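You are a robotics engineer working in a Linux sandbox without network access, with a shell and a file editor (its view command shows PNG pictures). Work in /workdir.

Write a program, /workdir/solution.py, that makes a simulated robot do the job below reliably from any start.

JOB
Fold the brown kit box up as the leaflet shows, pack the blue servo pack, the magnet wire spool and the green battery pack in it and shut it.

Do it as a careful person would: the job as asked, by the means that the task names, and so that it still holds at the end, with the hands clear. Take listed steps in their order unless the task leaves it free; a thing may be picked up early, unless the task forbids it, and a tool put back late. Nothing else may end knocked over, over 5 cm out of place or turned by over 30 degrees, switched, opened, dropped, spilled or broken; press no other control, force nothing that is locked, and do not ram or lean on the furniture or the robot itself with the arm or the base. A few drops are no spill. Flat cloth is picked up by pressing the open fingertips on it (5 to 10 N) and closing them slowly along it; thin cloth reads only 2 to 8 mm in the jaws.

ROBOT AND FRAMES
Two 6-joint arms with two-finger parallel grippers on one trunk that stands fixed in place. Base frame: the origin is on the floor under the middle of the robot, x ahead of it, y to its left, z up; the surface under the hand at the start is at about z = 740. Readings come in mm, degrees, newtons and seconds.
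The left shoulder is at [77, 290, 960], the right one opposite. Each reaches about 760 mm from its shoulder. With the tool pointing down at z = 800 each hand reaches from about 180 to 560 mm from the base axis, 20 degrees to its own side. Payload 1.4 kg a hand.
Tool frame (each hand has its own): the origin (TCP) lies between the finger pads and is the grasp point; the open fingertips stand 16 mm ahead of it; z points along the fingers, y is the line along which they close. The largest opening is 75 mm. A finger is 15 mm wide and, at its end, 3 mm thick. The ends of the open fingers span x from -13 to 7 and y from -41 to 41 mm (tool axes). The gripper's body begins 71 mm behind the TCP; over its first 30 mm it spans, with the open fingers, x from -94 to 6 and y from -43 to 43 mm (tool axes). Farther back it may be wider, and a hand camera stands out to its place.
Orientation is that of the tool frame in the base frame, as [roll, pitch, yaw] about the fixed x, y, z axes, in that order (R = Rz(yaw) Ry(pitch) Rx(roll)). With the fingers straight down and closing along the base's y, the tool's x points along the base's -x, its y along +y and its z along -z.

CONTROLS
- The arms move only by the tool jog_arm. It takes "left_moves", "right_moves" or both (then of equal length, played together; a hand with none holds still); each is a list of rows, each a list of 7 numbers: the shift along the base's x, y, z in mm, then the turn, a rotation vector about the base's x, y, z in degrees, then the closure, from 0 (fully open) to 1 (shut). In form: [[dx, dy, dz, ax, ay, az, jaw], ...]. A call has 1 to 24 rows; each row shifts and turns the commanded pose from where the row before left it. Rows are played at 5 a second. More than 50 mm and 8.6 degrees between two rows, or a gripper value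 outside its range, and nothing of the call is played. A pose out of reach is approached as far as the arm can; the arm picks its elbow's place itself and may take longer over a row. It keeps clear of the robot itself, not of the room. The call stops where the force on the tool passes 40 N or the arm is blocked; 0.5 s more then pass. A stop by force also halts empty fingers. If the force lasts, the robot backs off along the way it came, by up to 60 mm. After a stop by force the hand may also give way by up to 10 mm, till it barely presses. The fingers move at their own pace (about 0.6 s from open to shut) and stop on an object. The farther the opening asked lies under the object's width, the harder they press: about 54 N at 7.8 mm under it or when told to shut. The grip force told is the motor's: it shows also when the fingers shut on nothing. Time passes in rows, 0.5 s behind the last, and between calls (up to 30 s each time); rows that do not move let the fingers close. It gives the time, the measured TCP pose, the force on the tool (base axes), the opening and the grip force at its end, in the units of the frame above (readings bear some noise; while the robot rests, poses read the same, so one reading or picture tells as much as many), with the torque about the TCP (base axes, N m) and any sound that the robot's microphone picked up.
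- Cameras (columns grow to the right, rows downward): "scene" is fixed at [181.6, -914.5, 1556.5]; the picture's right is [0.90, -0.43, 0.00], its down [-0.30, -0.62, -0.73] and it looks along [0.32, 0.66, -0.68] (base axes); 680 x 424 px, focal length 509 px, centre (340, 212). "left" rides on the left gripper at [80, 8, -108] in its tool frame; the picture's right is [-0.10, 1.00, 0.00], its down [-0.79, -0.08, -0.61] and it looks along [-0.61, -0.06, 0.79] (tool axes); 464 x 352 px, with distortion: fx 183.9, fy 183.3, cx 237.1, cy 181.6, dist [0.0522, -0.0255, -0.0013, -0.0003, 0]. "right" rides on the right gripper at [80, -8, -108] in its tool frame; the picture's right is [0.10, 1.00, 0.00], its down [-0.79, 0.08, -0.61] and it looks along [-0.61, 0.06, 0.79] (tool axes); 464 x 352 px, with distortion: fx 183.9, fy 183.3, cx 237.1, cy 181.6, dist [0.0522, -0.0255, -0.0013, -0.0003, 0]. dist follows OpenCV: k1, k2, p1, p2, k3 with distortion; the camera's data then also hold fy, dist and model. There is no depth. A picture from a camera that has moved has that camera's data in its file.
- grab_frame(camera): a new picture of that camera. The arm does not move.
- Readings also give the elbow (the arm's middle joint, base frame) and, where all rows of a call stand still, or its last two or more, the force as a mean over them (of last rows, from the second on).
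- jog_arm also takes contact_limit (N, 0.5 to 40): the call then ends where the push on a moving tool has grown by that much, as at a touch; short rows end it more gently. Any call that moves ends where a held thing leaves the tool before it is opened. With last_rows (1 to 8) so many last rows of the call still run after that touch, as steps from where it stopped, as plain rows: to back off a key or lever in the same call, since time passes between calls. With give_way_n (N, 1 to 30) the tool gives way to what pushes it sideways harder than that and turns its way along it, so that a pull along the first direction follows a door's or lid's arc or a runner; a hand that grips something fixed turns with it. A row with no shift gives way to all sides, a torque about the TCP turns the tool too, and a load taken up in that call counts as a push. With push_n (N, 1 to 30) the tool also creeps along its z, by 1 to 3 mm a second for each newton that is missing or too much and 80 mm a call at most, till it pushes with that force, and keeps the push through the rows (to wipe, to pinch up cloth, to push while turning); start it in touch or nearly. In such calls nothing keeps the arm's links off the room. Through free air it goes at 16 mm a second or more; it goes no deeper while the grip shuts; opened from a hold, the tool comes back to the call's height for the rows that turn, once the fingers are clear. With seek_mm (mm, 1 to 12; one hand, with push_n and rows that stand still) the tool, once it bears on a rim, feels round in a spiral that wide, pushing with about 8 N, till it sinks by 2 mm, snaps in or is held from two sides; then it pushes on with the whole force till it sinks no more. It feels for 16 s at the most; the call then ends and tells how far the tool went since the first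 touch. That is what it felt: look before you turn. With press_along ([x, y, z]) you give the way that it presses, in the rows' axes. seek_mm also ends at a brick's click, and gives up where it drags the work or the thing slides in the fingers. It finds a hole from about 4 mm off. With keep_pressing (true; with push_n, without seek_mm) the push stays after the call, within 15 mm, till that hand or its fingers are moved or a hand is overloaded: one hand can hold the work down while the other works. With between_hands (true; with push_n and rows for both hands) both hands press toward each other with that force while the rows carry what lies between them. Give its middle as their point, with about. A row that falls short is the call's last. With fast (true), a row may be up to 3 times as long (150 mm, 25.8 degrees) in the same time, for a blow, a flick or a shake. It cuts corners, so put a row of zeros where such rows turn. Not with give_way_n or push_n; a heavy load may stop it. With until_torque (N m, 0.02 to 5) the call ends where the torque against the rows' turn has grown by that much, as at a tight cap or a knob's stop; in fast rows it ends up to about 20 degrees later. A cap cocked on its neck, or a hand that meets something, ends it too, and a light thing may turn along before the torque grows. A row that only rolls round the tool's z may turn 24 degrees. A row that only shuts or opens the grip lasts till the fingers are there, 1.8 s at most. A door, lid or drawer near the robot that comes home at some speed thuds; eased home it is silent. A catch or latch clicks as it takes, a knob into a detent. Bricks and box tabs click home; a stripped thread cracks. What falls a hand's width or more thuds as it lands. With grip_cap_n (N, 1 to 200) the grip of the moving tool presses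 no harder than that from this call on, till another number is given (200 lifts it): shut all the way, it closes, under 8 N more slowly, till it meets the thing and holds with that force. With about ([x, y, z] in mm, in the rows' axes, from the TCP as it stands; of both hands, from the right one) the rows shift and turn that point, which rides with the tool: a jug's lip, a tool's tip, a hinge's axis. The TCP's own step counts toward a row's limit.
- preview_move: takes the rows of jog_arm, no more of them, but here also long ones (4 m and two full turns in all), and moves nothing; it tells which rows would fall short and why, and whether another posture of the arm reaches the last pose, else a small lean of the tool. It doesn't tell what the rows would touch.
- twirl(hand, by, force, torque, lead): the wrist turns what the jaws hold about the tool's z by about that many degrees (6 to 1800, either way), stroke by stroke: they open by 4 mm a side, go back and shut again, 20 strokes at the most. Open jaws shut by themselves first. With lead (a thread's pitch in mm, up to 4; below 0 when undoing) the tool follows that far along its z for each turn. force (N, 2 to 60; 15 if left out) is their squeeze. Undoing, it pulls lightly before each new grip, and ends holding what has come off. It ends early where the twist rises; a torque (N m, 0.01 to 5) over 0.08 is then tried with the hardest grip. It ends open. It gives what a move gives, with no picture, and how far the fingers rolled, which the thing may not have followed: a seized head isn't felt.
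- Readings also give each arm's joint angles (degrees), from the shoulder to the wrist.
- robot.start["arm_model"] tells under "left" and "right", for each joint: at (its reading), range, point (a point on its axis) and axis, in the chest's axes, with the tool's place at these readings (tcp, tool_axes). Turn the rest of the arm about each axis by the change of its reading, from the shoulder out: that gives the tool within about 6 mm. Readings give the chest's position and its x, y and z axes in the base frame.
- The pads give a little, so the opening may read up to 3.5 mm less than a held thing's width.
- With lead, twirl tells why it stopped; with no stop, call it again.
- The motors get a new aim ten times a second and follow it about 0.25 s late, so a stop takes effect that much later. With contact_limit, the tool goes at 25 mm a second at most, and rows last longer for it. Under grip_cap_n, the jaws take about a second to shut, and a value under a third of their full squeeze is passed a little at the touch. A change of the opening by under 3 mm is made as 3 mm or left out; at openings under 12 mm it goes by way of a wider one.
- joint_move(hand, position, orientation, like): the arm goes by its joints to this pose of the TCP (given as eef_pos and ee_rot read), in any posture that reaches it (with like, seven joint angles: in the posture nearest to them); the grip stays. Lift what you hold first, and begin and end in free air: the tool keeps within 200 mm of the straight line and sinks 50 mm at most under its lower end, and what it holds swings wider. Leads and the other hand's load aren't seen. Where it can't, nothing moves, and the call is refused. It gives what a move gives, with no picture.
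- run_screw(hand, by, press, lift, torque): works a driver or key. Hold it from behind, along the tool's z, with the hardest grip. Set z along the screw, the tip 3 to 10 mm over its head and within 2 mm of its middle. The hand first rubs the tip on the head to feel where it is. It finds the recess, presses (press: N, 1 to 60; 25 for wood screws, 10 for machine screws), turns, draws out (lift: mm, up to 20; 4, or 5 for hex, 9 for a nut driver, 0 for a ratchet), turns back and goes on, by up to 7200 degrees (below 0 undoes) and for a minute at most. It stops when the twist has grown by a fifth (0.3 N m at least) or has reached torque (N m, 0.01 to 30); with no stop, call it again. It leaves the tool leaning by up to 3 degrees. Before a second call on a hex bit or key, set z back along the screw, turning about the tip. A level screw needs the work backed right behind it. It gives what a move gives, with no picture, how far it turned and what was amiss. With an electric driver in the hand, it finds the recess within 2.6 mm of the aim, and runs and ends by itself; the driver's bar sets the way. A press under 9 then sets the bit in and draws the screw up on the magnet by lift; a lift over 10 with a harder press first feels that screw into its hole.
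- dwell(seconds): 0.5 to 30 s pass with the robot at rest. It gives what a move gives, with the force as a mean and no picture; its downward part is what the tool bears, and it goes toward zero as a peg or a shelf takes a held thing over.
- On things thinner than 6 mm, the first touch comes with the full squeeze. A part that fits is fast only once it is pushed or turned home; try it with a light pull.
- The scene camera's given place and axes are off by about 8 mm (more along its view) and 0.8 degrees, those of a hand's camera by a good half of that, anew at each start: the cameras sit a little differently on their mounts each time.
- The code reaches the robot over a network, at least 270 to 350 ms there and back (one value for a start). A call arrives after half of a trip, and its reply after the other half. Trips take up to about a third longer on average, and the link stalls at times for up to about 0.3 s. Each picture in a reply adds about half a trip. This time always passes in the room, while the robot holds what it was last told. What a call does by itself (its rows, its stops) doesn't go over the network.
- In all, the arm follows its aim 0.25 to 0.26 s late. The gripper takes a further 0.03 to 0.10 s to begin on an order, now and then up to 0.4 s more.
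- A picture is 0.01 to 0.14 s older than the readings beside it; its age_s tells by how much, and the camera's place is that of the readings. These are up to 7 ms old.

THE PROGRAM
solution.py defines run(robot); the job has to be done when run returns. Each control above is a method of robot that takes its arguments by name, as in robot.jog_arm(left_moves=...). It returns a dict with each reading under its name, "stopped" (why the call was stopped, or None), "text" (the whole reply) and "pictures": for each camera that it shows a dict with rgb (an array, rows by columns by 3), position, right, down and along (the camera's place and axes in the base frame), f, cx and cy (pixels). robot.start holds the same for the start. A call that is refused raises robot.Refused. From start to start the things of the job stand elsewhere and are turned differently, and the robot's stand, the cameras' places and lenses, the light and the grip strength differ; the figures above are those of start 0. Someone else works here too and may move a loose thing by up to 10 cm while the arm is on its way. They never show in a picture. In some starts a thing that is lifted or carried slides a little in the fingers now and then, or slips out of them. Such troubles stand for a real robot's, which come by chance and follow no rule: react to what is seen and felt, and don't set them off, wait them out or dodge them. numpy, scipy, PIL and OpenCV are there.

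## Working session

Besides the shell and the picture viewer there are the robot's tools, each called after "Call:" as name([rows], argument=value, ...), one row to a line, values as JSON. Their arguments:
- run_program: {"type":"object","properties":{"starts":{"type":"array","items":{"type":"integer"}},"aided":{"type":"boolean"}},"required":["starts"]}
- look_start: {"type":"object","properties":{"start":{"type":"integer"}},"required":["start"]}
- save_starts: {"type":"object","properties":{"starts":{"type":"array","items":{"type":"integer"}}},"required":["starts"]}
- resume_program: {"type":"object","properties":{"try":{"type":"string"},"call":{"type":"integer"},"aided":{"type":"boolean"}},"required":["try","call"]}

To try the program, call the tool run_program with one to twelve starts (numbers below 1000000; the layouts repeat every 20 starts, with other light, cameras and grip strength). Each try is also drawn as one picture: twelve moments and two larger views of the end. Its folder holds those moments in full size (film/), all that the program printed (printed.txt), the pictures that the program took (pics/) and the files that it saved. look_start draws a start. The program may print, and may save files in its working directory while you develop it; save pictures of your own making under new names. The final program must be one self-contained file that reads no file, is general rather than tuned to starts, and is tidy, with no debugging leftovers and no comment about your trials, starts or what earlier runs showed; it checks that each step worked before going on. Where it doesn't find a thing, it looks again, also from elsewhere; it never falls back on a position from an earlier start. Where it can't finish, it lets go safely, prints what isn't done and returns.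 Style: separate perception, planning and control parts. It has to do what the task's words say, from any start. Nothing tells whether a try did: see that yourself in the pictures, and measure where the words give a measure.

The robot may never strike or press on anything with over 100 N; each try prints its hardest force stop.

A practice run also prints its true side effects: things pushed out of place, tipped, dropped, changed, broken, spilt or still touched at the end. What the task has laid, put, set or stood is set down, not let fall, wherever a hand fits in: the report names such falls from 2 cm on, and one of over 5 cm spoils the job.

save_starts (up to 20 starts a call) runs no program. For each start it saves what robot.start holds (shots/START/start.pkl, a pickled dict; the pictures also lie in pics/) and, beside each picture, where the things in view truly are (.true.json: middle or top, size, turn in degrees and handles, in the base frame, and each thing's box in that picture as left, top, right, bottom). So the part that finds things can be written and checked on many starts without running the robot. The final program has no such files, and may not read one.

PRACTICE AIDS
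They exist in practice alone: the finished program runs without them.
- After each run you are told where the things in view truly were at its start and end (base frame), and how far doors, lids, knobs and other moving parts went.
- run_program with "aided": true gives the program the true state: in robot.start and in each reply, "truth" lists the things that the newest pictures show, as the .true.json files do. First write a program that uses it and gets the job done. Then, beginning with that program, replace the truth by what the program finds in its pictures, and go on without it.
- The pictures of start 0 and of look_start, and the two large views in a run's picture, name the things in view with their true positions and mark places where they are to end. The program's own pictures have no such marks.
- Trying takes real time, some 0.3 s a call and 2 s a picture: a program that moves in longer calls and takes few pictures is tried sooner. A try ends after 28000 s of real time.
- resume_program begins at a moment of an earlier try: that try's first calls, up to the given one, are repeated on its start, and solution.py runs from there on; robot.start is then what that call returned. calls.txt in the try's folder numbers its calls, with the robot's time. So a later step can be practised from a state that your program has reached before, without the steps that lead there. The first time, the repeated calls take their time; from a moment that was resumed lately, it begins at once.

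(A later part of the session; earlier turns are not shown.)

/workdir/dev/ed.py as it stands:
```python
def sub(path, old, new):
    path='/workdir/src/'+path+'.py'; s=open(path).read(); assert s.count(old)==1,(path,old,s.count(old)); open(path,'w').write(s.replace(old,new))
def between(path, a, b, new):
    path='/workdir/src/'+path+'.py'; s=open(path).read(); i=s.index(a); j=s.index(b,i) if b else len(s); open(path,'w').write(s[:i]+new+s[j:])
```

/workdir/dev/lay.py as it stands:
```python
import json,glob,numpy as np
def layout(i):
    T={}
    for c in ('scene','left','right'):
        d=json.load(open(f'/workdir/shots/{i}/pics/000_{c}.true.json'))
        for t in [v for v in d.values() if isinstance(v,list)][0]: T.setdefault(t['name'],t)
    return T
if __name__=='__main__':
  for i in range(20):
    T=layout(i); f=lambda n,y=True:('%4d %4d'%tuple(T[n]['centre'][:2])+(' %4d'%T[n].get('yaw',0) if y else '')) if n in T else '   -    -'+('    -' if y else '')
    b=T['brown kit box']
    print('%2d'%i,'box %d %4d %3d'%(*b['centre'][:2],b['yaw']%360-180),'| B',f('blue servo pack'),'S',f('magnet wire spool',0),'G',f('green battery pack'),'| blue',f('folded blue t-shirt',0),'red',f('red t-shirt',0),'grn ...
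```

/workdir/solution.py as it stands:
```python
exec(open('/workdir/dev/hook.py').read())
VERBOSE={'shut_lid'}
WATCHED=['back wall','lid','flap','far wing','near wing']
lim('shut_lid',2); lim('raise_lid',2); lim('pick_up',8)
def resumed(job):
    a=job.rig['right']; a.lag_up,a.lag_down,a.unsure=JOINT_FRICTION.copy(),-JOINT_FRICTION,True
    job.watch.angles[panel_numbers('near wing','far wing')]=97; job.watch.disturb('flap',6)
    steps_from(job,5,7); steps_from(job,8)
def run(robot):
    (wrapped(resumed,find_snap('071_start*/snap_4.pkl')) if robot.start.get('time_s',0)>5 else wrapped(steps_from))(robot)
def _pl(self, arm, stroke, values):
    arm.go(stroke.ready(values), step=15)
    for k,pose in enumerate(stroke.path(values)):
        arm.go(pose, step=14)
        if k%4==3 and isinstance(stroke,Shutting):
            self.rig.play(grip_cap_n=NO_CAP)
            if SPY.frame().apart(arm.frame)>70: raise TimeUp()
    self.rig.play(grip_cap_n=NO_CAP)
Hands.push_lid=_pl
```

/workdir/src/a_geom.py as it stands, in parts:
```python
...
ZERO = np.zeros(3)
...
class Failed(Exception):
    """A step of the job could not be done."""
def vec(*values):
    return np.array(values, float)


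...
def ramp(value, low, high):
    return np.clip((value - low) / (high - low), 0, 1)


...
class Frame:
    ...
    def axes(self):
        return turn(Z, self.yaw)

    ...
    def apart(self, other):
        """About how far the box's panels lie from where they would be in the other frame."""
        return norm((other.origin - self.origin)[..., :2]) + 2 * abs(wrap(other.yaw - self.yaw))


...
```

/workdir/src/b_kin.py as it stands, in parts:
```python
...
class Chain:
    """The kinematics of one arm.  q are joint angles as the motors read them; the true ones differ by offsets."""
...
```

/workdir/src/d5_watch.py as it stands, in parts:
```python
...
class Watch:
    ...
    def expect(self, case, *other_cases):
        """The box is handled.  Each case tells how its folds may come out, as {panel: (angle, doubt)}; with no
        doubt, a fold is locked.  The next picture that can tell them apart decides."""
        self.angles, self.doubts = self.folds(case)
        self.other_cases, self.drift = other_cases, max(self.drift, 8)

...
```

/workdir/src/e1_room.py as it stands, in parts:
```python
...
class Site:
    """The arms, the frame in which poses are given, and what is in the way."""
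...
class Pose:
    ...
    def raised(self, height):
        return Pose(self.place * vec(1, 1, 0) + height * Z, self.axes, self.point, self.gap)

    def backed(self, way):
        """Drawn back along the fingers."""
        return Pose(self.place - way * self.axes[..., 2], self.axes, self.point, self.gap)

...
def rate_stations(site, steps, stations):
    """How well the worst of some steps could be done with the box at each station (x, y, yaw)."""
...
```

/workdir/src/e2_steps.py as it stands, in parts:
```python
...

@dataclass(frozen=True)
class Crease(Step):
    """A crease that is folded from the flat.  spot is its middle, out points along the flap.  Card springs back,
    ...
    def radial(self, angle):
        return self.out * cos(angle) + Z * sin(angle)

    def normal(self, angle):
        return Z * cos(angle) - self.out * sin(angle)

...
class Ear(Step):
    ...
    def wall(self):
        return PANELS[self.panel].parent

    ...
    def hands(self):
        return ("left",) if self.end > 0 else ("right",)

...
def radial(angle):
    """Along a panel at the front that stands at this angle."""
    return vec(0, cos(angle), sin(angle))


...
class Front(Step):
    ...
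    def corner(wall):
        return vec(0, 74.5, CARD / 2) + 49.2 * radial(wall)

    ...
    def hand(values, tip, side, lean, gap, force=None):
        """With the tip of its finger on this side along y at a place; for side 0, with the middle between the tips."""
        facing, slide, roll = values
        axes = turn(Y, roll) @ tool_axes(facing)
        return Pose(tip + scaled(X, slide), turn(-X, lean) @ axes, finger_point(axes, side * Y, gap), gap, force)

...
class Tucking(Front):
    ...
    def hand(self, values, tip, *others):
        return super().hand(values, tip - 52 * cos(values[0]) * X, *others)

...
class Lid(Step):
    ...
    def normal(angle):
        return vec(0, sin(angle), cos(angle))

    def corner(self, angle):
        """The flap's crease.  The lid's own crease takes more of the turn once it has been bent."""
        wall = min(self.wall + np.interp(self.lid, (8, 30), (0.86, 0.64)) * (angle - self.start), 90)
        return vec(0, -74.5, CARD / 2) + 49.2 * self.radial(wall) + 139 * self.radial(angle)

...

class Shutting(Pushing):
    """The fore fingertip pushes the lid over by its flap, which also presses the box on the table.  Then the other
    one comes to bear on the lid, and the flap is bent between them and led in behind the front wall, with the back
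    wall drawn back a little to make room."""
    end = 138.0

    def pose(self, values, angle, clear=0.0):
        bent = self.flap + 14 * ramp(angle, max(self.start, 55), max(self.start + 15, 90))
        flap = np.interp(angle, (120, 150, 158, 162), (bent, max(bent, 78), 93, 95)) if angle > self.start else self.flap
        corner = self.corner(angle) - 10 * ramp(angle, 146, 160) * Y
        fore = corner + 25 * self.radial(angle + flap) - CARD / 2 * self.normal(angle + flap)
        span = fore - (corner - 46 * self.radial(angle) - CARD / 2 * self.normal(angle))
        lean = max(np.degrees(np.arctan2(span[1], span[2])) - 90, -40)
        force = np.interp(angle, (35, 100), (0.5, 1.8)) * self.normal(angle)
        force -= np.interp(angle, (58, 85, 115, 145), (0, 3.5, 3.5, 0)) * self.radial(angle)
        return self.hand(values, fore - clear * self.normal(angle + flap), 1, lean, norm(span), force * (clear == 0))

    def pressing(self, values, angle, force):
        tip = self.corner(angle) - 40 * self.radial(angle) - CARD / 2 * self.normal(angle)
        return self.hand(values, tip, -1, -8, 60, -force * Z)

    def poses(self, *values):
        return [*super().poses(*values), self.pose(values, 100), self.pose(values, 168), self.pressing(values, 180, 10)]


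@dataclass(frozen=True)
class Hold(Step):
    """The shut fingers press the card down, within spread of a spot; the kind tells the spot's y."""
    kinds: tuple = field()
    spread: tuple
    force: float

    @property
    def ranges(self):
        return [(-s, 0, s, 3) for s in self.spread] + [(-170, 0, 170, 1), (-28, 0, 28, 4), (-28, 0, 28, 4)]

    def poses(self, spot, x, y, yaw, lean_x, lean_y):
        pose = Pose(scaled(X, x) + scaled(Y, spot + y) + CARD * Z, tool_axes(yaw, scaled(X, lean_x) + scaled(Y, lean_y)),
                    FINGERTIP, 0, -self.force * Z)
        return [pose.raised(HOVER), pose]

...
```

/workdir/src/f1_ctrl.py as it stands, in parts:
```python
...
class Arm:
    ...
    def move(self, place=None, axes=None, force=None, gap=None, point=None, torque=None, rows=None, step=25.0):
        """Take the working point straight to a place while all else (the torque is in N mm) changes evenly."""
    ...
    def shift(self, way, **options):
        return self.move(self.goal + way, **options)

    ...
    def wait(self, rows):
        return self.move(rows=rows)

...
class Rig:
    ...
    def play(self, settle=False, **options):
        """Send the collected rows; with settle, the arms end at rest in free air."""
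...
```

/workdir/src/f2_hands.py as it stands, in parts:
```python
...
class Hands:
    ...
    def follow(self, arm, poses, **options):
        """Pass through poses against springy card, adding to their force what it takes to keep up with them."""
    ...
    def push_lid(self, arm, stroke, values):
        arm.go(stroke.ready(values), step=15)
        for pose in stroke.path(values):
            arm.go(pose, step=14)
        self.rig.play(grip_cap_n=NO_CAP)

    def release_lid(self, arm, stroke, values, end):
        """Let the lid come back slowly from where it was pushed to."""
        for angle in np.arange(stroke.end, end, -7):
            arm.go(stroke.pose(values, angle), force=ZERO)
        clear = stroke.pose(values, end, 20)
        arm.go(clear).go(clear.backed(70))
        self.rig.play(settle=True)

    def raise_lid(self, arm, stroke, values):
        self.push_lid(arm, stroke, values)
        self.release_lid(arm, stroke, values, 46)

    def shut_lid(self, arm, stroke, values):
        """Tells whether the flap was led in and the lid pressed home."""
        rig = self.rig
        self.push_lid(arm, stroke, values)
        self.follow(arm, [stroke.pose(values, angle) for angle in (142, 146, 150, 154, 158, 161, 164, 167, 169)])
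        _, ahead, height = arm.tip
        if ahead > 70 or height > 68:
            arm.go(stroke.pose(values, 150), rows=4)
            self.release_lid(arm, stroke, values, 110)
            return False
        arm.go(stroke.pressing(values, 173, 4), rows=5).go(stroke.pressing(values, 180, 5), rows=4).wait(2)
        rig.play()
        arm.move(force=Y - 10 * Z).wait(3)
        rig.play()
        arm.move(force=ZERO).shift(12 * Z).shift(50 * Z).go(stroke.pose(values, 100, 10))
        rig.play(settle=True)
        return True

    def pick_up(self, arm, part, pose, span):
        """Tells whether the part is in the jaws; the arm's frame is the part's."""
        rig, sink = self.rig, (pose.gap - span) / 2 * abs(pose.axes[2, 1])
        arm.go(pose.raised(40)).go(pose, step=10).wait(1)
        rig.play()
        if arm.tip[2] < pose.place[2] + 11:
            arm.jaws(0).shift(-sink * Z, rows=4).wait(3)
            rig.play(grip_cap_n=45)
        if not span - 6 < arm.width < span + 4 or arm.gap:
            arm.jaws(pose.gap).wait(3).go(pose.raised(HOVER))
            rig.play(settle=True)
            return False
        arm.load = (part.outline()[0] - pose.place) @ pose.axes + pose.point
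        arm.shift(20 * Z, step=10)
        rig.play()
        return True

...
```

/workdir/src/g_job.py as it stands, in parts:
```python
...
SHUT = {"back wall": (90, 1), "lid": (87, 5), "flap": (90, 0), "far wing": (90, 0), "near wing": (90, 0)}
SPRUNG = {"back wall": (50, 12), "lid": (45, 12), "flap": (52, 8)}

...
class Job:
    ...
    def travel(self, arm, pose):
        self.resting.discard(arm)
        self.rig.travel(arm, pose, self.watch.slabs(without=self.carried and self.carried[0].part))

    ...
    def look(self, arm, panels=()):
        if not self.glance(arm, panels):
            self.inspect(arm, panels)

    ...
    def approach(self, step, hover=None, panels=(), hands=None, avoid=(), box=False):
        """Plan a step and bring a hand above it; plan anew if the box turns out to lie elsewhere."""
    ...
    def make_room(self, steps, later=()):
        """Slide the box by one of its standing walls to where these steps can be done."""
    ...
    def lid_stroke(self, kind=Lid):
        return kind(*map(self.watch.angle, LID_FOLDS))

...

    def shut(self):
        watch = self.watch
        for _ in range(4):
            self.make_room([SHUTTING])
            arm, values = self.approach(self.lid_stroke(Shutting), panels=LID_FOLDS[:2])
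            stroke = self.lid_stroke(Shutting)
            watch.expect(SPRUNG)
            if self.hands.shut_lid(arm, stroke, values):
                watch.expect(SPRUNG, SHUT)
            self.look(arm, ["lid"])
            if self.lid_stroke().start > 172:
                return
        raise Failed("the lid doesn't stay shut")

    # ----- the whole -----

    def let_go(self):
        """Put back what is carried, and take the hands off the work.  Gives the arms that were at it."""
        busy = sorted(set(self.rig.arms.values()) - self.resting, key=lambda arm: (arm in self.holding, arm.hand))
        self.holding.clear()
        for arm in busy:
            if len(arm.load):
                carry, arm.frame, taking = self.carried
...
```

```bash
cd /workdir; python dev/lv.py 075 12 | tail -n 22; python dev/rp.py 075 12 452 500 bw,lid,flap
```

```text
431 RAISE_LID  r 0 3 -4 r24
433 RELEASE_LID  r 0 3 -4 r24 46 |r bw 34/37
437 == snapshot 5
440 parts l magn - T(606,-34,-57) gree - T(555,-120,129) blue (544,166,-94) T(551,172,88)
440 PICK_UP blue servo pack l [180, 0] 3 -0 0 -0 3 -0 r12 44
445 SET_DOWN  l [180, 0] 3 -0 0 -0 3 -0 r12
448 parts l blue (-30,-25,-180)in T(-32,-26,0)
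448 == snapshot 6
452 parts r magn (601,-46,50) T(606,-34,-57) gree (547,-133,-53) T(555,-120,129)
452 PICK_UP green battery pack r [0, 0] 9 -2 1 -0 3 0 r15 32
458 SET_DOWN  r [0, 0] 9 -2 1 -0 3 0 r15
461 parts r gree (37,-0,90)in T(38,-2,-90)
461 == snapshot 8
461 station (321,72,18) -> (281,21,18) 8>24 1s
464 TOW  l ['far side', (90.0), 180] -0 0 r24
470 SHUT_LID  r 0 -1 -3 r24 |r bw 53/53 lid 53/54 flap 29/21(5) |r flap 25/21(4)
494 SHUT_LID  r 0 -0 -0 r24
524 RELEASE_LID  r 0 -0 -0 r24 110 |r m1.00/133 (277,59,16)T(276,92,19) bw 60/36 lid 33/39 flap 52/64(8) |r m0.75/95 (272,66,18)T(276,92,19) bw 58/36 flap 52/64(8)
528 FAILED shutting the lid enough
528 LETGO
529 == snapshot 9
531 end wt=86 fw=89 iw=93 fs=92 flap=64 nwg=97 cpu 19
453 r n7 [108 -274 4][161 -256 7] z[5 -7] w56/56 G0 F[-1 -0 2] (329,71,20) lid=0 flap=41 bw=37  
454 r n7 [120 -270 5][149 -260 6] z[5 -7] w32/0 G50 F[-1 1 4] (329,71,20) lid=0 flap=41 bw=37  
455 r n2 [118 -270 20][148 -260 21] z[4 -7] w32/0 G50 F[-0 1 -3] (329,71,20) lid=0 flap=41 bw=37  
456 r n24 [51 -115 141][23 -99 142] z[1 6] w32/0 G50 F[-1 0 0] (329,71,20) lid=0 flap=41 bw=37  
457 r n6 [46 0 74][15 1 74] z[1 9] w32/0 G50 F[-3 -1 -1] (329,71,20) bw=37  
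459 r n10 [43 -0 9][11 0 10] z[-0 9] w32/0 G50 F[6 4 8] (329,71,20) bw=37  
460 r n11 [47 -3 79][5 -1 80] z[-1 8] w42/41 G0 F[-0 -1 -3] (329,71,20) bw=37  
462 r n20 [-196 -412 170][-171 -342 169] z[0 -0] w74/75 G0 F[3 -2 2] (329,71,20) flap=41 lid=0  
463 l n13 [59 4 72][91 3 72] z[0 -0] w32/32 G0 F[-3 4 0] (329,71,20) bw=37  
465 l n10 [74 -0 29][76 -0 29] z[-0 0] w2/0 G21 F[0 0 4] (329,69,21) bw=36  
466 l n19 [56 -1 68][88 -1 69] z[0 0] w32/32 G0 F[1 1 -2] (295,26,20) bw=36 flap=41  
468 l n13 [87 270 170][112 341 171] z[0 1] w75/75 G0 F[3 -1 1] (295,26,20) flap=41 lid=0  
469 r n11 [-17 -337 122][-16 -285 165] z[3 39] w68/68 G0 F[-4 4 -1] (295,26,20) flap=41 lid=0 bw=36  
471 r n8 [-26 -255 123][-24 -204 167] z[3 40] w68/68 G0 F[4 -2 -1] (295,26,20) flap=41 lid=1 bw=47  
472 r n6 [-22 -207 149][-20 -156 192] z[3 40] w68/67 G0 F[4 -3 -0] (295,26,20) flap=41 lid=3 bw=61  
473 r n6 [-22 -151 158][-21 -100 201] z[3 40] w68/66 G0 F[4 -1 1] (295,26,20) flap=42 lid=6 bw=76  
474 r n4 [-22 -97 156][-21 -47 197] z[2 40] w65/65 G1 F[5 -1 3] (295,26,20) flap=44 lid=8 bw=90  
475 r n4 [-22 -55 141][-20 -5 182] z[3 39] w65/65 G1 F[-1 -1 4] (295,26,20) flap=44 lid=24 bw=90  
476 r n4 [-20 -24 122][-19 30 158] z[2 33] w65/64 G1 F[-4 -0 1] (295,26,20) flap=44 lid=41 bw=90  
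477 r n3 [-18 -6 113][-17 52 134] z[2 20] w62/61 G1 F[-4 -3 0] (295,26,20) flap=44 lid=54 bw=90  
478 r n2 [-17 -1 108][-16 59 124] z[3 15] w62/60 G1 F[-4 -2 1] (295,26,20) flap=44 lid=58 bw=90  
479 r n2 [-18 6 103][-17 64 114] z[3 10] w59/59 G1 F[-5 -4 1] (296,25,20) flap=44 lid=63 bw=90  
480 r n2 [-18 8 97][-16 67 103] z[2 6] w59/58 G0 F[-4 -3 1] (296,25,20) flap=44 lid=69 bw=89  
481 r n2 [-18 11 89][-17 67 89] z[2 -1] w56/56 G0 F[-5 -3 0] (298,19,20) flap=44 lid=78 bw=86  
482 r n2 [-19 18 84][-16 70 77] z[2 -8] w53/53 G0 F[-4 -3 -0] (302,10,21) flap=45 lid=82 bw=86  
483 r n2 [-19 20 80][-17 72 70] z[2 -11] w53/52 G1 F[-6 -5 2] (303,9,21) flap=45 lid=84 bw=87  
484 r n2 [-19 21 76][-16 73 63] z[1 -14] w53/52 G0 F[-4 -4 2] (303,9,21) flap=44 lid=87 bw=87  
485 r n2 [-18 23 77][-16 73 62] z[1 -17] w53/52 G0 F[-5 -4 4] (303,9,21) flap=40 lid=88 bw=87  
486 r n2 [-18 23 78][-16 74 61] z[1 -18] w53/52 G0 F[-5 -3 5] (303,9,21) flap=39 lid=88 bw=87  
487 r n2 [-18 23 78][-16 74 61] z[1 -18] w53/52 G0 F[-1 -1 6] (303,9,21) flap=39 lid=88 bw=87  
488 r n2 [-18 24 78][-16 74 61] z[1 -19] w53/52 G0 F[-4 -4 7] (303,9,21) flap=38 lid=88 bw=87  
489 r n11 [-20 26 57][-17 86 61] z[2 4] w60/60 G1 F[4 1 14] (303,9,21) flap=6 lid=88 bw=90  
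490 r n4 [-20 27 56][-18 87 60] z[2 5] w60/60 G0 F[3 -1 17] (303,9,21) flap=5 lid=88 bw=90  
491 r n13 [-20 -68 165][-19 -18 207] z[4 40] w66/65 G0 F[5 -0 1] (303,10,20) flap=21 lid=54 bw=53  
493 r n7 [-19 -143 177][-17 -90 223] z[0 40] w70/70 G0 F[-2 0 0] (303,10,20) flap=21 lid=53 bw=52  
495 r n7 [-20 -77 130][-18 -22 173] z[1 38] w70/69 G0 F[-1 -2 2] (303,10,20) flap=23 lid=62 bw=57  
496 r n4 [-16 -69 128][-14 -12 165] z[2 33] w67/65 G1 F[-5 -3 5] (290,45,21) flap=49 lid=63 bw=60  
497 r n2 [-17 -67 133][-14 -9 160] z[3 25] w64/63 G1 F[-4 -3 7] (287,63,22) flap=67 lid=62 bw=61  
498 r n2 [-16 -54 123][-13 3 144] z[2 19] w62/62 G1 F[-2 -2 4] (287,63,22) flap=98 lid=62 bw=62  
499 r n2 [-16 -61 116][-12 -2 134] z[2 17] w62/62 G1 F[-2 0 3] (287,63,22) flap=115 lid=62 bw=62  
500 r n2 [-16 -71 110][-12 -12 125] z[2 14] w62/62 G2 F[-0 -0 3] (287,63,22) flap=115 lid=66 bw=52  
```

```bash
cd /workdir && ls -d runs/05[0-9]* runs/06[0-3]* | tr '\n' ' '; for d in runs/05[3-9]_*; do echo "== $d"; grep -E "flap|SHUT|lid" $d/out.txt 2>/dev/null | tail -n 4 | cut -c1-170; done
```

```text
runs/050_start15 runs/051_start15 runs/052_start15 runs/053_start15 runs/054_start15 runs/055_start15 runs/056_start15 runs/057_start15 runs/058_start15 runs/059_start1 runs/059_start10 runs/059_start12 runs/059_start17 runs/059_start18 runs/059_start3 runs/059_start6 runs/059_start9 runs/060_start1 runs/060_start10 runs/060_start12 runs/060_start17 runs/060_start18 runs/060_start3 runs/060_start6 runs/060_start9 runs/061_start12 runs/061_start15 runs/061_start17 runs/061_start18 runs/062_start12 runs/062_start15 runs/062_start17 runs/062_start18 runs/062_start3 runs/062_start6 runs/063_start12 runs/063_start15 runs/063_start17 runs/063_start18 runs/063_start3 runs/063_start6 == runs/053_start15
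37 52 r g[ -28.8 -189.   159.7] e[ 2.9  3.  -4.1] F[-4.4 -1.3 -5.1] w3 [8,52,49,?,71,89,63] B(373,41,744)3/2 flap=
39 behind r g[ -28.8 -254.5   27.5] e[-6.2 -2.6  0.1] F[-0.1  0.   1.4] w75 [-0,19,85,79,71,89,?] B(372,40,741)2/0 flap=
41 39.01111111111111 r g[ -28.8 -210.3   93.8] e[3.8 0.1 0.4] F[ 0.8 -0.8 -3.4] w75 [7,39,85,79,71,89,63] B(372,40,741)2/0 flap=
55 dragged l g[-52.3 383.  184. ] e[-1.3  1.3  2. ] F[ 3.7 -0.7  1.4] w75 B(350,-31,742)1/0 flap=91 nwing=71 lid=24 fwing=79 nbe=63 fbe=89
== runs/054_start15
35 36 r g[ -22.9 -223.6  121.4] e[ 0.6 -2.8  0.3] F[ 0.8 -0.6 -3.3] w3 [?,11,76,?,71,89,88] B(365,44,742)-3/0 flap
36 52 r g[ -22.9 -189.   159.7] e[ 0.7 -4.   0.6] F[-2.6 -3.1 -2.5] w3 [?,11,61,?,71,89,88] B(365,44,742)-3/0 flap
54 dragged l g[-75.  369.7 184. ] e[-2.6  1.6  2.4] F[2.5 0.2 0.5] w74 B(340,-23,741)-4/0 flap=91 nwing=71 fwing=79 bw=15 nbe=88 fbe=89
116 flap in r g[-0.   1.6 78.2] e[ 0.3  2.4 -9.5] F[ 4.   4.5 -0.7] w58 [15,-0,?,?,?,89,88] B(340,-23,741)-4/0 wt=
== runs/055_start15
30 180 r g[-0.   6.5 51.9] e[ -4.8 -26.7  32. ] F[ 0.6 -3.3 14.8] w75 [90,42,118,77,67,90,?] B(339,36,741)-5/0 lid=
31 pressed r g[-0.   6.5 51.9] e[ -5.5 -30.   26.6] F[-1.9 -7.5 22.3] w75 [91,42,121,77,66,90,90] B(339,36,741)-5/0 lid=
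33 off r g[ -0.    6.5 121.9] e[ 2.7 -1.8 -1.8] F[ 0.2 -0.6 -2.5] w75 [84,30,92,77,66,89,89] B(346,69,741)-3/0 flap
37 end [?,15,73,?,66,?,?] B(346,67,741)-3/0 flap
== runs/056_start15
72 grip l g[598.4  99.5   6.7] e[-0.3 -1.5  0.4] F[0.9 0.  2.8] w45 [ B(343,-6,741)-5/0 flap
73 staged l g[511.6 130.4  74. ] e[ 4.2 -2.3  2.7] F[ 0.3 -0.7 -1.8] w68 [ B(343,-6,741)-5/0 flap
80 down l g[512.3 138.7   4. ] e[ 1.4 -1.6  3.1] F[-0.3 -0.7  2.5] w68 [ B(343,-6,741)-5/0 flap
81 grip l g[512.3 138.7   4. ] e[0.3 0.5 1. ] F[-1.2  0.   2.4] w44 [ B(343,-6,741)-5/0 flap
== runs/057_start15
96 170 75 r g[-0.  -4.7 64.8] e[-1.1  2.5 10.6] F[-2.5 -2.2  6.3] w57 [86,77,108,95,90,?,?] B(339,-3,741)-5/0 flap
97 172 90 r g[-0.   8.5 63.6] e[-0.5  0.1  2.7] F[-3.4 -6.2  1.1] w75 [90,80,97,95,90,?,?] B(340,-3,741)-5/0 flap
102 off r g[-0.  -0.5 86.9] e[-3.   1.8  0. ] F[-0.7 -0.7 -0.9] w75 [85,72,92,95,90,?,?] B(340,-3,741)-5/0 flap
106 end [39,39,73,95,90,?,88] B(339,-5,741)-6/0 flap
== runs/058_start15
== runs/059_start1
== runs/059_start10
== runs/059_start12
== runs/059_start17
== runs/059_start18
== runs/059_start3
== runs/059_start6
== runs/059_start9
```

```bash
cd /workdir && ls runs/058_start15 | head -20; tail -n 40 runs/058_start15/printed.txt | cut -c1-150; tail -n 26 runs/057_start15/out.txt | cut -c1-120; grep -n "def shut" -A62 runs/058_start15/solution.py | head -110
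```

```text
calls.txt
film
film.png
log.pkl
out.txt
pics
printed.txt
solution.py
blue servo pack l [180.    0.1   0.    0. ] room38 | l [ 0. -0.] room11
61 down l g[511.3 138.7   4. ] e[ 0.7 -0.8  0.2] F[-0.8  0.2  2.6] w68 [ B(340,-2,741)-5/0 flap
62 grip l g[511.3 138.7   4. ] e[1.4 0.2 0.3] F[-1.5 -0.3  4.2] w44 [ B(340,-2,741)-5/0 flap
66 laid l g[-33.7 -30.    6.7] e[1.8 1.3 1.9] F[-1.9  3.1  5.8] w44 [ B(340,-2,741)-5/0 nbe=
[-29.7 -27.7  15. ]
magnet wire spool r [ 0.  32.1 -0.4  6.1] room25 | r [  0.  -30.4] room17
75 down r g[598.9 -18.6   4.3] e[0.1 1.4 3.5] F[0.8 0.4 2.3] w75 [ B(340,-2,741)-5/0 fs=8
76 grip r g[598.9 -18.6   4.2] e[0.  0.7 1.3] F[2.5 2.1 3.8] w47 [ B(340,-2,741)-5/0 fs=8
80 laid r g[-21.5  28.9   6.7] e[ 1.5 -0.8  2.5] F[-0.8 -0.9  6.9] w47 [ B(340,-2,741)-5/0 iw=9
[-20.5  27.3  14. ]
r [ 0. -0.] room47
86 90.0 r g[ -0.  -82.7 164.1] e[-2.4  4.1  1.1] F[-3.  -2.2  0. ] w75 [83,8,74,95,91,89,89] B(339,-2,741)-5/0 flap
87 125.0 r g[ -0.  -14.5 138.6] e[-2.1  1.4  3.4] F[-2.3 -3.9  0.9] w75 [90,33,74,95,91,?,?] B(339,-2,741)-5/0 flap
88 140.0 r g[ -0.    0.5 115.2] e[-3.   2.9  4.6] F[-3.6 -3.4  1. ] w72 [90,47,74,95,91,?,?] B(339,-2,741)-5/0 flap
89 150 90 r g[-0.  -2.4 93.7] e[-1.6  6.7  2.7] F[-3.7 -5.3  1. ] w72 [90,60,74,95,91,?,?] B(339,-2,741)-5/0 flap
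90 152 90 r g[-0.  -1.  91.2] e[-0.9  6.2  0.1] F[2.9 3.7 1.4] w61 [90,64,79,95,91,?,?] B(339,-2,741)-5/0 flap
91 154 75 r g[ -0.  -12.3  86.9] e[-0.8  4.8 -3.4] F[2.1 6.2 1.2] w61 [85,72,100,95,91,?,?] B(339,-3,741)-5/0 flap
93 160 72 r g[ -0.  -11.2  78.1] e[-1.1  4.3  2.2] F[-0.1  2.6  3. ] w58 [85,73,108,95,91,?,?] B(339,-3,741)-5/0 flap
94 166 72 r g[-0.  -8.5 69.8] e[-1.   3.8  7. ] F[0.  0.9 5.4] w58 [86,75,108,95,90,?,?] B(339,-3,741)-5/0 flap
96 170 75 r g[-0.  -4.7 64.8] e[-1.1  2.5 10.6] F[-2.5 -2.2  6.3] w57 [86,77,108,95,90,?,?] B(339,-3,741)-5/0 flap
97 172 90 r g[-0.   8.5 63.6] e[-0.5  0.1  2.7] F[-3.4 -6.2  1.1] w75 [90,80,97,95,90,?,?] B(340,-3,741)-5/0 flap
98 180 90 r g[-0.   9.5 51.9] e[-0.6  0.7  4.6] F[-0.9 -0.6  3.3] w75 [90,86,93,95,90,?,?] B(340,-3,741)-5/0 wt=8
100 pressed r g[-0.   9.5 51.9] e[-0.7  1.7 -3.9] F[-0.6 -2.5  6.8] w75 [90,92,91,95,90,?,?] B(340,-3,741)-5/0 wt=8
102 off r g[-0.  -0.5 86.9] e[-3.   1.8  0. ] F[-0.7 -0.7 -0.9] w75 [85,72,92,95,90,?,?] B(340,-3,741)-5/0 flap
106 end [39,39,73,95,90,?,88] B(339,-5,741)-6/0 flap
end None
```

```bash
cd /workdir && cat runs/058_start15/out.txt | cut -c1-130 | tail -n 40; grep -n "" runs/058_start15/solution.py | tail -n 60 | cut -c1-220
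```

```text
r [  0. -35.] room-15
8 90.0 r g[-35.  -82.7 164.1] e[-1.3  3.1  1.9] F[-2.7 -2.4 -0.7] w75 [82,9,47,95,91] B(343,-10,741)-6/0 fla
9 132.0 r g[-35.   -6.6 128. ] e[-1.4  1.3  2. ] F[-3.4 -4.1  0.3] w72 [90,40,48,95,91] B(343,-10,741)-6/0 fla
10 134 48 r g[-35.   51.1 151. ] e[-1.3 -4.3  0.7] F[2.  2.2 1.2] w69 [90,40,59,95,91] B(343,-10,741)-6/0 fla
12 140 60 r g[-35.   60.7 131.1] e[-2.5 -2.2 -1.4] F[-2.7 -2.9 -0.1] w69 [90,45,74,95,91] B(343,-10,741)-7/0 fla
13 146 76 r g[-35.   64.6 108.4] e[-2.3 -4.5 -1. ] F[-3.2 -4.2  1.5] w63 [90,52,89,95,91] B(343,-10,741)-7/0 fla
15 152 88 r g[-35.   65.4  88.8] e[-1.9 -6.  -0.8] F[-4.  -4.2  1.2] w59 [90,60,98,95,91] B(343,-10,741)-7/0 fla
16 156 98 r g[-35.   62.9  75.7] e[-1.5 -8.5  5.8] F[-2.2 -2.7  1.6] w53 [87,65,106,95,91] B(343,-10,741)-7/0 fla
17 159 102 r g[-35.   61.8  68. ] e[ -2.3 -12.5  10.4] F[-1.  -2.3  1.2] w50 [84,70,111,95,91] B(343,-10,741)-7/0 fla
19 162 104 r g[-35.   61.   65.7] e[ -2.9 -16.4   5.3] F[3.  4.7 1.9] w47 [86,75,118,95,90] B(341,-14,741)-6/0 fla
20 166 102 r g[-35.   62.4  64.2] e[ -3.  -18.4   9.9] F[3.4 5.5 5.6] w45 [85,75,122,95,90] B(341,-15,741)-6/0 fla
21 170 r g[-35.   22.8  69.1] e[ -4.6 -15.1  -3.1] F[ 2.6  2.7 -0.2] w60 [89,82,94,95,90] B(340,-15,741)-6/0 fla
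22 180 r g[-35.   24.5  51.9] e[-5.2 -9.8 -4.6] F[ 0.7 -1.1  4.8] w60 [90,92,88,95,90] B(340,-15,741)-6/0 wt=
23 pressed r g[-35.   24.5  51.9] e[-5.5 -9.6 -4.9] F[-0.2 -2.9  7.8] w60 [90,92,88,95,90] B(340,-15,741)-6/0 wt=
25 off r g[-35.   24.5  63.9] e[-1.4 -3.4 -1.3] F[ 0.4 -0.4 -1.9] w60 [87,92,88,95,90] B(340,-15,741)-6/0 wt=
26 off r g[-35.   24.5  93.9] e[-0.3  0.4  2.6] F[-0.7  0.4 -1.4] w60 [87,92,88,95,90] B(340,-15,741)-6/0 wt=
29 end [87,?,88,?,?] B(340,-15,741)-6/0 bw=
31 end [87,?,88,?,?] B(340,-15,741)-6/0 bw=
end None
1:exec(open('/workdir/dev/hook.py').read())
2:@wrapped
3:def run(robot):
4:    rig=boot(robot)
5:    t_lid2(rig)
6:    if ang('lid')<80: t_lid2(rig,3)
```

```bash
cd /workdir && cat > /tmp/e10.py <<'EOF'
exec(open('/workdir/dev/ed.py').read())
between('e2_steps','class Shutting(Pushing):','@dataclass(frozen=True)\nclass Hold(Step):','''class Shutting(Pushing):
    """The fore fingertip pushes the lid over by its flap, which also presses the box on the table.  The rear one takes
    the lid over, and the fore one then bends the flap from near its edge and leads it in behind the front wall."""
    end, seated = 124.0, 134.0
    # the angles of lid and flap, the fore fingertip's way from the flap's crease, how far the lid is drawn back
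    course = vec((140, 58, 33, 0), (145, 72, 32, 0), (150, 86, 31, 0), (154, 97, 30, 2), (158, 105, 29, 3),
                 (161, 108, 28, 3), (164, 108, 28, 3), (167, 104, 27, 3), (169, 98, 27, 2))

    def pose(self, values, angle, clear=0.0):
        slope = angle + self.flap + 10 * ramp(angle, max(self.start, 55), max(self.start + 15, 90))
        tip = self.corner(angle) + 27 * self.radial(slope) - (CARD / 2 + clear) * self.normal(slope)
        force = np.interp(angle, (35, 100), (0.5, 1.8)) * self.normal(angle) - 3 * ramp(angle, 58, 85) * self.radial(angle)
        return self.hand(values, tip, 1, -40, 68, force * (clear == 0) * (self.lid < 25))

    def rear_spot(self, angle):
        return self.corner(angle) - 42 * self.radial(angle) - CARD / 2 * self.normal(angle)

    def bearing(self, values, angle, lean, gap, force):
        return self.hand(values, self.rear_spot(angle), -1, lean, gap, force * self.normal(angle))

    def seat(self, values):
        return self.bearing(values, self.seated, -42, 73, 2)

    def pressing(self, values, angle, force):
        return self.bearing(values, angle, -8, 60, force)

    def tucking(self, values, angle, flap, lever, drawn):
        fore = self.corner(angle) + lever * self.radial(angle + flap) - CARD / 2 * self.normal(angle + flap)
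        _, ahead, rise = fore - self.rear_spot(angle)
        return self.hand(values, fore - drawn * Y, 1, np.degrees(np.arctan2(-rise, ahead)), np.hypot(ahead, rise), -2 * Z)

    def tuck(self, values):
        return [self.tucking(values, *row) for row in [(self.seated + 1, self.flap, 34, 0), *self.course]]

    def overlook(self, values):
        return self.tucking(values, *self.course[4]).raised(135)

    def poses(self, *values):
        return [*super().poses(*values), self.pose(values, 95), self.tucking(values, *self.course[-1]), self.pressing(values, 180, 10)]


''')
between('f2_hands','    def shut_lid(self','    def pick_up(self','''    def shut_lid(self, arm, stroke, values):
        rig = self.rig
        self.push_lid(arm, stroke, values)
        arm.go(stroke.seat(values), rows=5).wait(1)
        rig.play()
        self.follow(arm, stroke.tuck(values))
        arm.go(stroke.pressing(values, 175, 5), rows=6).go(stroke.pressing(values, 180, 5), rows=3).wait(2)
        rig.play()
        arm.move(force=Y - 10 * Z).wait(3)
        rig.play()
        arm.move(force=ZERO).shift(12 * Z).shift(50 * Z).go(stroke.pose(values, 100, 10))
        rig.play(settle=True)

''')
between('f2_hands','    def release_lid(self','    def shut_lid(self','''    def raise_lid(self, arm, stroke, values):
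        """Push the back wall square, and let it come back slowly."""
        self.push_lid(arm, stroke, values)
        for angle in np.arange(stroke.end, 46, -7):
            arm.go(stroke.pose(values, angle), force=ZERO)
        clear = stroke.pose(values, 46, 20)
        arm.go(clear).go(clear.backed(70))
        self.rig.play(settle=True)

''')
between('g_job','    def shut(self):','    # ----- the whole','''    def shut(self):
        """Leading the flap in takes the closest aim, so the hand goes by what it saw from above the front wall."""
        watch = self.watch
        for _ in range(3):
            self.make_room([SHUTTING])
            stroke = self.lid_stroke(Shutting)
            arm, values = self.approach(stroke, stroke.overlook)
            overlooked = arm.frame
            self.travel(arm, stroke.poses(*values)[0])
            self.look(arm, LID_FOLDS[:2])
            if overlooked.apart(arm.frame) < 25:
                arm.frame, stroke = overlooked, self.lid_stroke(Shutting)
                self.travel(arm, stroke.poses(*values)[0])
                watch.expect(SPRUNG, SHUT)
                self.hands.shut_lid(arm, stroke, values)
                self.look(arm, ["lid"])
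                if self.lid_stroke().start > 172:
                    return
        raise Failed("the lid doesn't stay shut")

''')
sub('g_job','"flap": (52, 8)}','"flap": (52, 16)}')
EOF
python /tmp/e10.py; grep -n "def apart" -A4 src/a_geom.py
sed -i "s/steps_from(job,5,7); steps_from(job,8)/steps_from(job,5)/; s/lim('shut_lid',2)/lim('shut_lid',1)/" solution.py
python - <<'EOF'
import sys; sys.argv=['x']
exec(open('/workdir/solution.py').read())
s=Shutting(36,0,41); v=(0,np.array(0.),np.array(0.))
for p in [s.pose(v,a) for a in (36,60,90,110,124)]+[s.seat(v),*s.tuck(v),s.pressing(v,175,5),s.pressing(v,180,5),s.overlook(v)]:
    o=p.place+p.axes@(p.point*vec(1,-1,1)-p.point)
    print(p.place,o,np.degrees(np.arcsin(p.axes[1,2])).round(),round(p.gap),p.push)
EOF
timeout 280 python dev/dry.py "[12]"
```

```text
106:    def apart(self, other):
107-        """About how far the box's panels lie from where they would be in the other frame."""
108-        return norm((other.origin - self.origin)[..., :2]) + 2 * abs(wrap(other.yaw - self.yaw))
109-
110-
[   0.  -234.1  138. ] [   0.  -286.2   94.3] 40.0 68 [0.  0.3 0.4]
[   0.  -166.6  189.5] [   0.  -218.7  145.8] 40.0 68 [0.  1.  0.3]
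[  0.  -60.8 207.2] [   0.  -112.9  163.5] 40.0 68 [ 0.   1.6 -3. ]
[  0.   -1.9 191.2] [  0.  -54.  147.5] 40.0 68 [ 0.   0.7 -3.4]
[  0.   30.  169.5] [  0.  -22.1 125.8] 40.0 68 [ 0.  -0.2 -3.5]
[  0.   -8.1 121.3] [  0.   46.2 170.1] 42.0 73 [ 0.   1.4 -1.4]
[  0.   57.6 152.6] [  0.   -6.9 120.1] 27.0 72 [-0. -0. -2.]
[  0.   63.8 131. ] [  0.   -1.1 113.9] 15.0 67 [-0. -0. -2.]
[  0.   65.7 112.1] [  0.    4.2 107.3] 4.0 62 [-0. -0. -2.]
[ 0.  64.3 95.1] [  0.    8.8 100.2] -5.0 56 [-0. -0. -2.]
[ 0.  59.5 83.6] [ 0.  10.1 94.3] -12.0 51 [-0. -0. -2.]
[ 0.  56.3 74. ] [ 0.  11.9 88.1] -18.0 47 [-0. -0. -2.]
[ 0.  55.8 67.8] [ 0.  13.8 83.4] -20.0 45 [-0. -0. -2.]
[ 0.  56.5 60.8] [ 0.  15.4 78.6] -23.0 45 [-0. -0. -2.]
[ 0.  58.8 54.8] [ 0.  16.7 73.7] -24.0 46 [-0. -0. -2.]
[ 0.  62.7 50.2] [ 0.  18.5 70.4] -25.0 49 [-0. -0. -2.]
[ 0.  22.  60.3] [ 0.  81.4 68.7] 8.0 60 [ 0.   0.4 -5. ]
[ 0.  22.5 51.9] [ 0.  81.9 60.3] 8.0 60 [ 0.  0. -5.]
[  0.   56.3 135. ] [  0.   11.9 149.1] -18.0 47 [0. 0. 0.]
12 (368,70,-2) 9>17 | (348,58,-16) -14>14 | (378,93,-7) -12>23 | (316,134,25) -42>20 | (331,-74,5) -53>22 | end  cpu 36  t=364/1003
  File "<string>", line 38, in g
  File "<string>", line 38, in g
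  File "<string>", line 2141, in shut_lid
  File "<string>", line 17, in _pl
AttributeError: 'NoneType' object has no attribute 'apart'

364/1003 end  cpu 36
```

```bash
cd /workdir && cat > /tmp/e11.py <<'EOF'
exec(open('/workdir/dev/ed.py').read())
sub('e2_steps','''        return self.hand(values, fore - drawn * Y, 1, np.degrees(np.arctan2(-rise, ahead)), np.hypot(ahead, rise), -2 * Z)''',
'''        return self.hand(values, fore - drawn * Y, 1, min(np.degrees(np.arctan2(-rise, ahead)), 19), np.hypot(ahead, rise), -2 * Z)''')
sub('e2_steps','(167, 104, 27, 3), (169, 98, 27, 2))','(167, 104, 26, 3), (169, 99, 24, 2))')
EOF
python /tmp/e11.py; sed -i 's/if SPY.frame().apart/if SPY.frame() and SPY.frame().apart/' solution.py; timeout 280 python dev/dry.py "[12]"; cat > /tmp/m.py <<'EOF'
import sys; sys.argv=['x']
exec(open('/workdir/solution.py').read())
ch={h:Chain(h) for h in HANDS}; site=Site(ch,BASE,[])
for yaw in (-10,5,20):
    print('yaw',yaw)
    for y in (-100,-50,0,50,100):
        print(y,rate_stations(site,[SHUTTING],vec(*[(x,y,yaw) for x in (280,310,340,370,400)])).round())
EOF
python /tmp/m.py
```

```text
12 (368,70,-2) 9>17 | (348,58,-16) -14>14 | (378,93,-7) -12>23 | (316,134,25) -42>20 | (290,-20,1) -37>24 | end  cpu 38  t=387/1047
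yaw -10
-100 [24. 24. 24. 24. 22.]
-50 [24. 24. 22. 20. 17.]
0 [ 17.  16.  15.  -5. -21.]
50 [-15. -27. -30. -45. -60.]
100 [-31. -36. -48. -55. -61.]
yaw 5
-100 [18. 16. 20. 18. 16.]
-50 [23. 22. 22. 22. 20.]
0 [20. 22. 20. 20. 11.]
50 [  0.  -1.  -9. -20. -34.]
100 [-31. -40. -51. -63. -76.]
yaw 20
-100 [  0.  -0.  -3. -13. -44.]
-50 [12. 12. 16. 10. -2.]
0 [18. 16. 20. 16. 16.]
50 [15. 16. 18. 15. -5.]
100 [-13. -14. -24. -34. -47.]
```

Call:
resume_program(try="071_start12", call=404, aided=true)

```text
start 12: the program ran to its end; ended at 1196 s after 120 calls; force stops 0; side effects: none; picture: runs/076_start12/film.png
truly, at the start (base frame, mm): brown kit box middle [298.0, 78.0, 741.0], turned -145.0 degrees; blue servo pack middle [551.0, 172.0, 752.0], turned 88.0 degrees; brown kit box inside top [299.0, 77.0, 743.0], turned -145.0 degrees; magnet wire spool middle [535.0, 24.0, 751.0], turned -67.0 degrees; green battery pack middle [553.0, -116.0, 751.0], turned 123.0 degrees; brown kit box right back ear middle [266.0, -65.0, 741.0], turned to 0.0 degrees (shut 90.0, open 0.0); brown kit box right lid wing middle [330.0, -139.0, 741.0], turned to 0.0 degrees (shut 90.0, open 0.0); brown kit box right side middle [209.0, 16.0, 741.0], turned to -0.0 degrees (shut 90.0, open 0.0); brown kit box back wall middle [355.0, -3.0, 741.0], turned to -0.0 degrees (shut 90.0, open 0.0); brown kit box lid middle [409.0, -80.0, 741.0], turned to 0.0 degrees (shut 90.0, open 0.0); brown kit box front wall middle [241.0, 160.0, 741.0], turned to -0.0 degrees (shut 90.0, open 0.0); brown kit box wall top middle [225.0, 183.0, 741.0], turned to -0.0 degrees (shut 90.0, open 0.0); brown kit box left front ear middle [329.0, 223.0, 741.0], turned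 to -0.0 degrees (shut 90.0, open 0.0); brown kit box inner wall middle [209.0, 205.0, 741.0], turned to 0.0 degrees (shut 90.0, open 0.0); brown kit box left side middle [387.0, 140.0, 741.0], turned to -0.0 degrees (shut 90.0, open 0.0); brown kit box right front ear middle [151.0, 99.0, 741.0], turned to -0.0 degrees (shut 90.0, open 0.0)
truly, at the end (base frame, mm): brown kit box middle [344.0, 26.0, 741.0], turned -155.0 degrees; blue servo pack middle [312.0, 12.0, 765.0], turned 36.0 degrees; brown kit box inside top [344.0, 25.0, 743.0], turned -155.0 degrees; magnet wire spool middle [301.0, 52.0, 754.0], turned 16.0 degrees; green battery pack middle [381.0, 39.0, 754.0], turned -64.0 degrees; brown kit box lid flap middle [368.0, -27.0, 930.0], turned to 24.7 degrees (shut 90.0, open 0.0); brown kit box wall top middle [314.0, 91.0, 791.0], turned to 86.1 degrees (shut 90.0, open 0.0); brown kit box inner wall middle [316.0, 88.0, 767.0], turned to 93.0 degrees (shut 90.0, open 0.0); brown kit box lid middle [380.0, -54.0, 847.0], turned to 52.8 degrees (shut 90.0, open 0.0); brown kit box front wall middle [313.0, 94.0, 766.0], turned to 89.4 degrees (shut 90.0, open 0.0); brown kit box right lid wing middle [302.0, -69.0, 846.0], turned to 96.5 degrees (shut 90.0, open 0.0); brown kit box left lid wing middle [443.0, -5.0, 846.0], turned to 96.8 degrees (shut 90.0, open 0.0); brown kit box right side middle [267.0, -9.0, 766.0], turned to 89.0 degrees (shut 90.0, open 0.0); red t-shirt middle [295.0, 402.0, 775.0], its own corners (two of the hem, then the upper outer ends) [[249.0, 396.0, 743.0], [290.0, 389.0, 741.0], [341.0, 333.0, 741.0], [275.0, 504.0, 741.0]], the middle of its top edge [348.0, 416.0, 747.0], 20% lying open; brown kit box left side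 middle [420.0, 61.0, 766.0], turned to 89.3 degrees (shut 90.0, open 0.0); brown kit box right back ear middle [322.0, -64.0, 766.0], turned to 86.4 degrees (shut 90.0, open 0.0)
truly, parts that move: brown kit box right back ear turns from 90 (shut) to 0 (open) degrees: 0 at the start, 0 to 90.2 on the way, 86.4 at the end; brown kit box right lid wing turns from 90 (shut) to 0 (open) degrees: 0 at the start, 0 to 97.2 on the way, 96.5 at the end; brown kit box right side turns from 90 (shut) to 0 (open) degrees: -0 at the start, -0 to 89.1 on the way, 89 at the end; brown kit box back wall turns from 90 (shut) to 0 (open) degrees: -0 at the start, -0 to 90.5 on the way, 51.5 at the end; brown kit box lid turns from 90 (shut) to 0 (open) degrees: 0 at the start, -1.5 to 88.6 on the way, 52.8 at the end; brown kit box front wall turns from 90 (shut) to 0 (open) degrees: -0 at the start, -0 to 89.4 on the way, 89.4 at the end; brown kit box wall top turns from 90 (shut) to 0 (open) degrees: -0 at the start, -0 to 86.7 on the way, 86.1 at the end; brown kit box left front ear turns from 90 (shut) to 0 (open) degrees: -0 at the start, -0 to 89.6 on the way, 89.6 at the end
```

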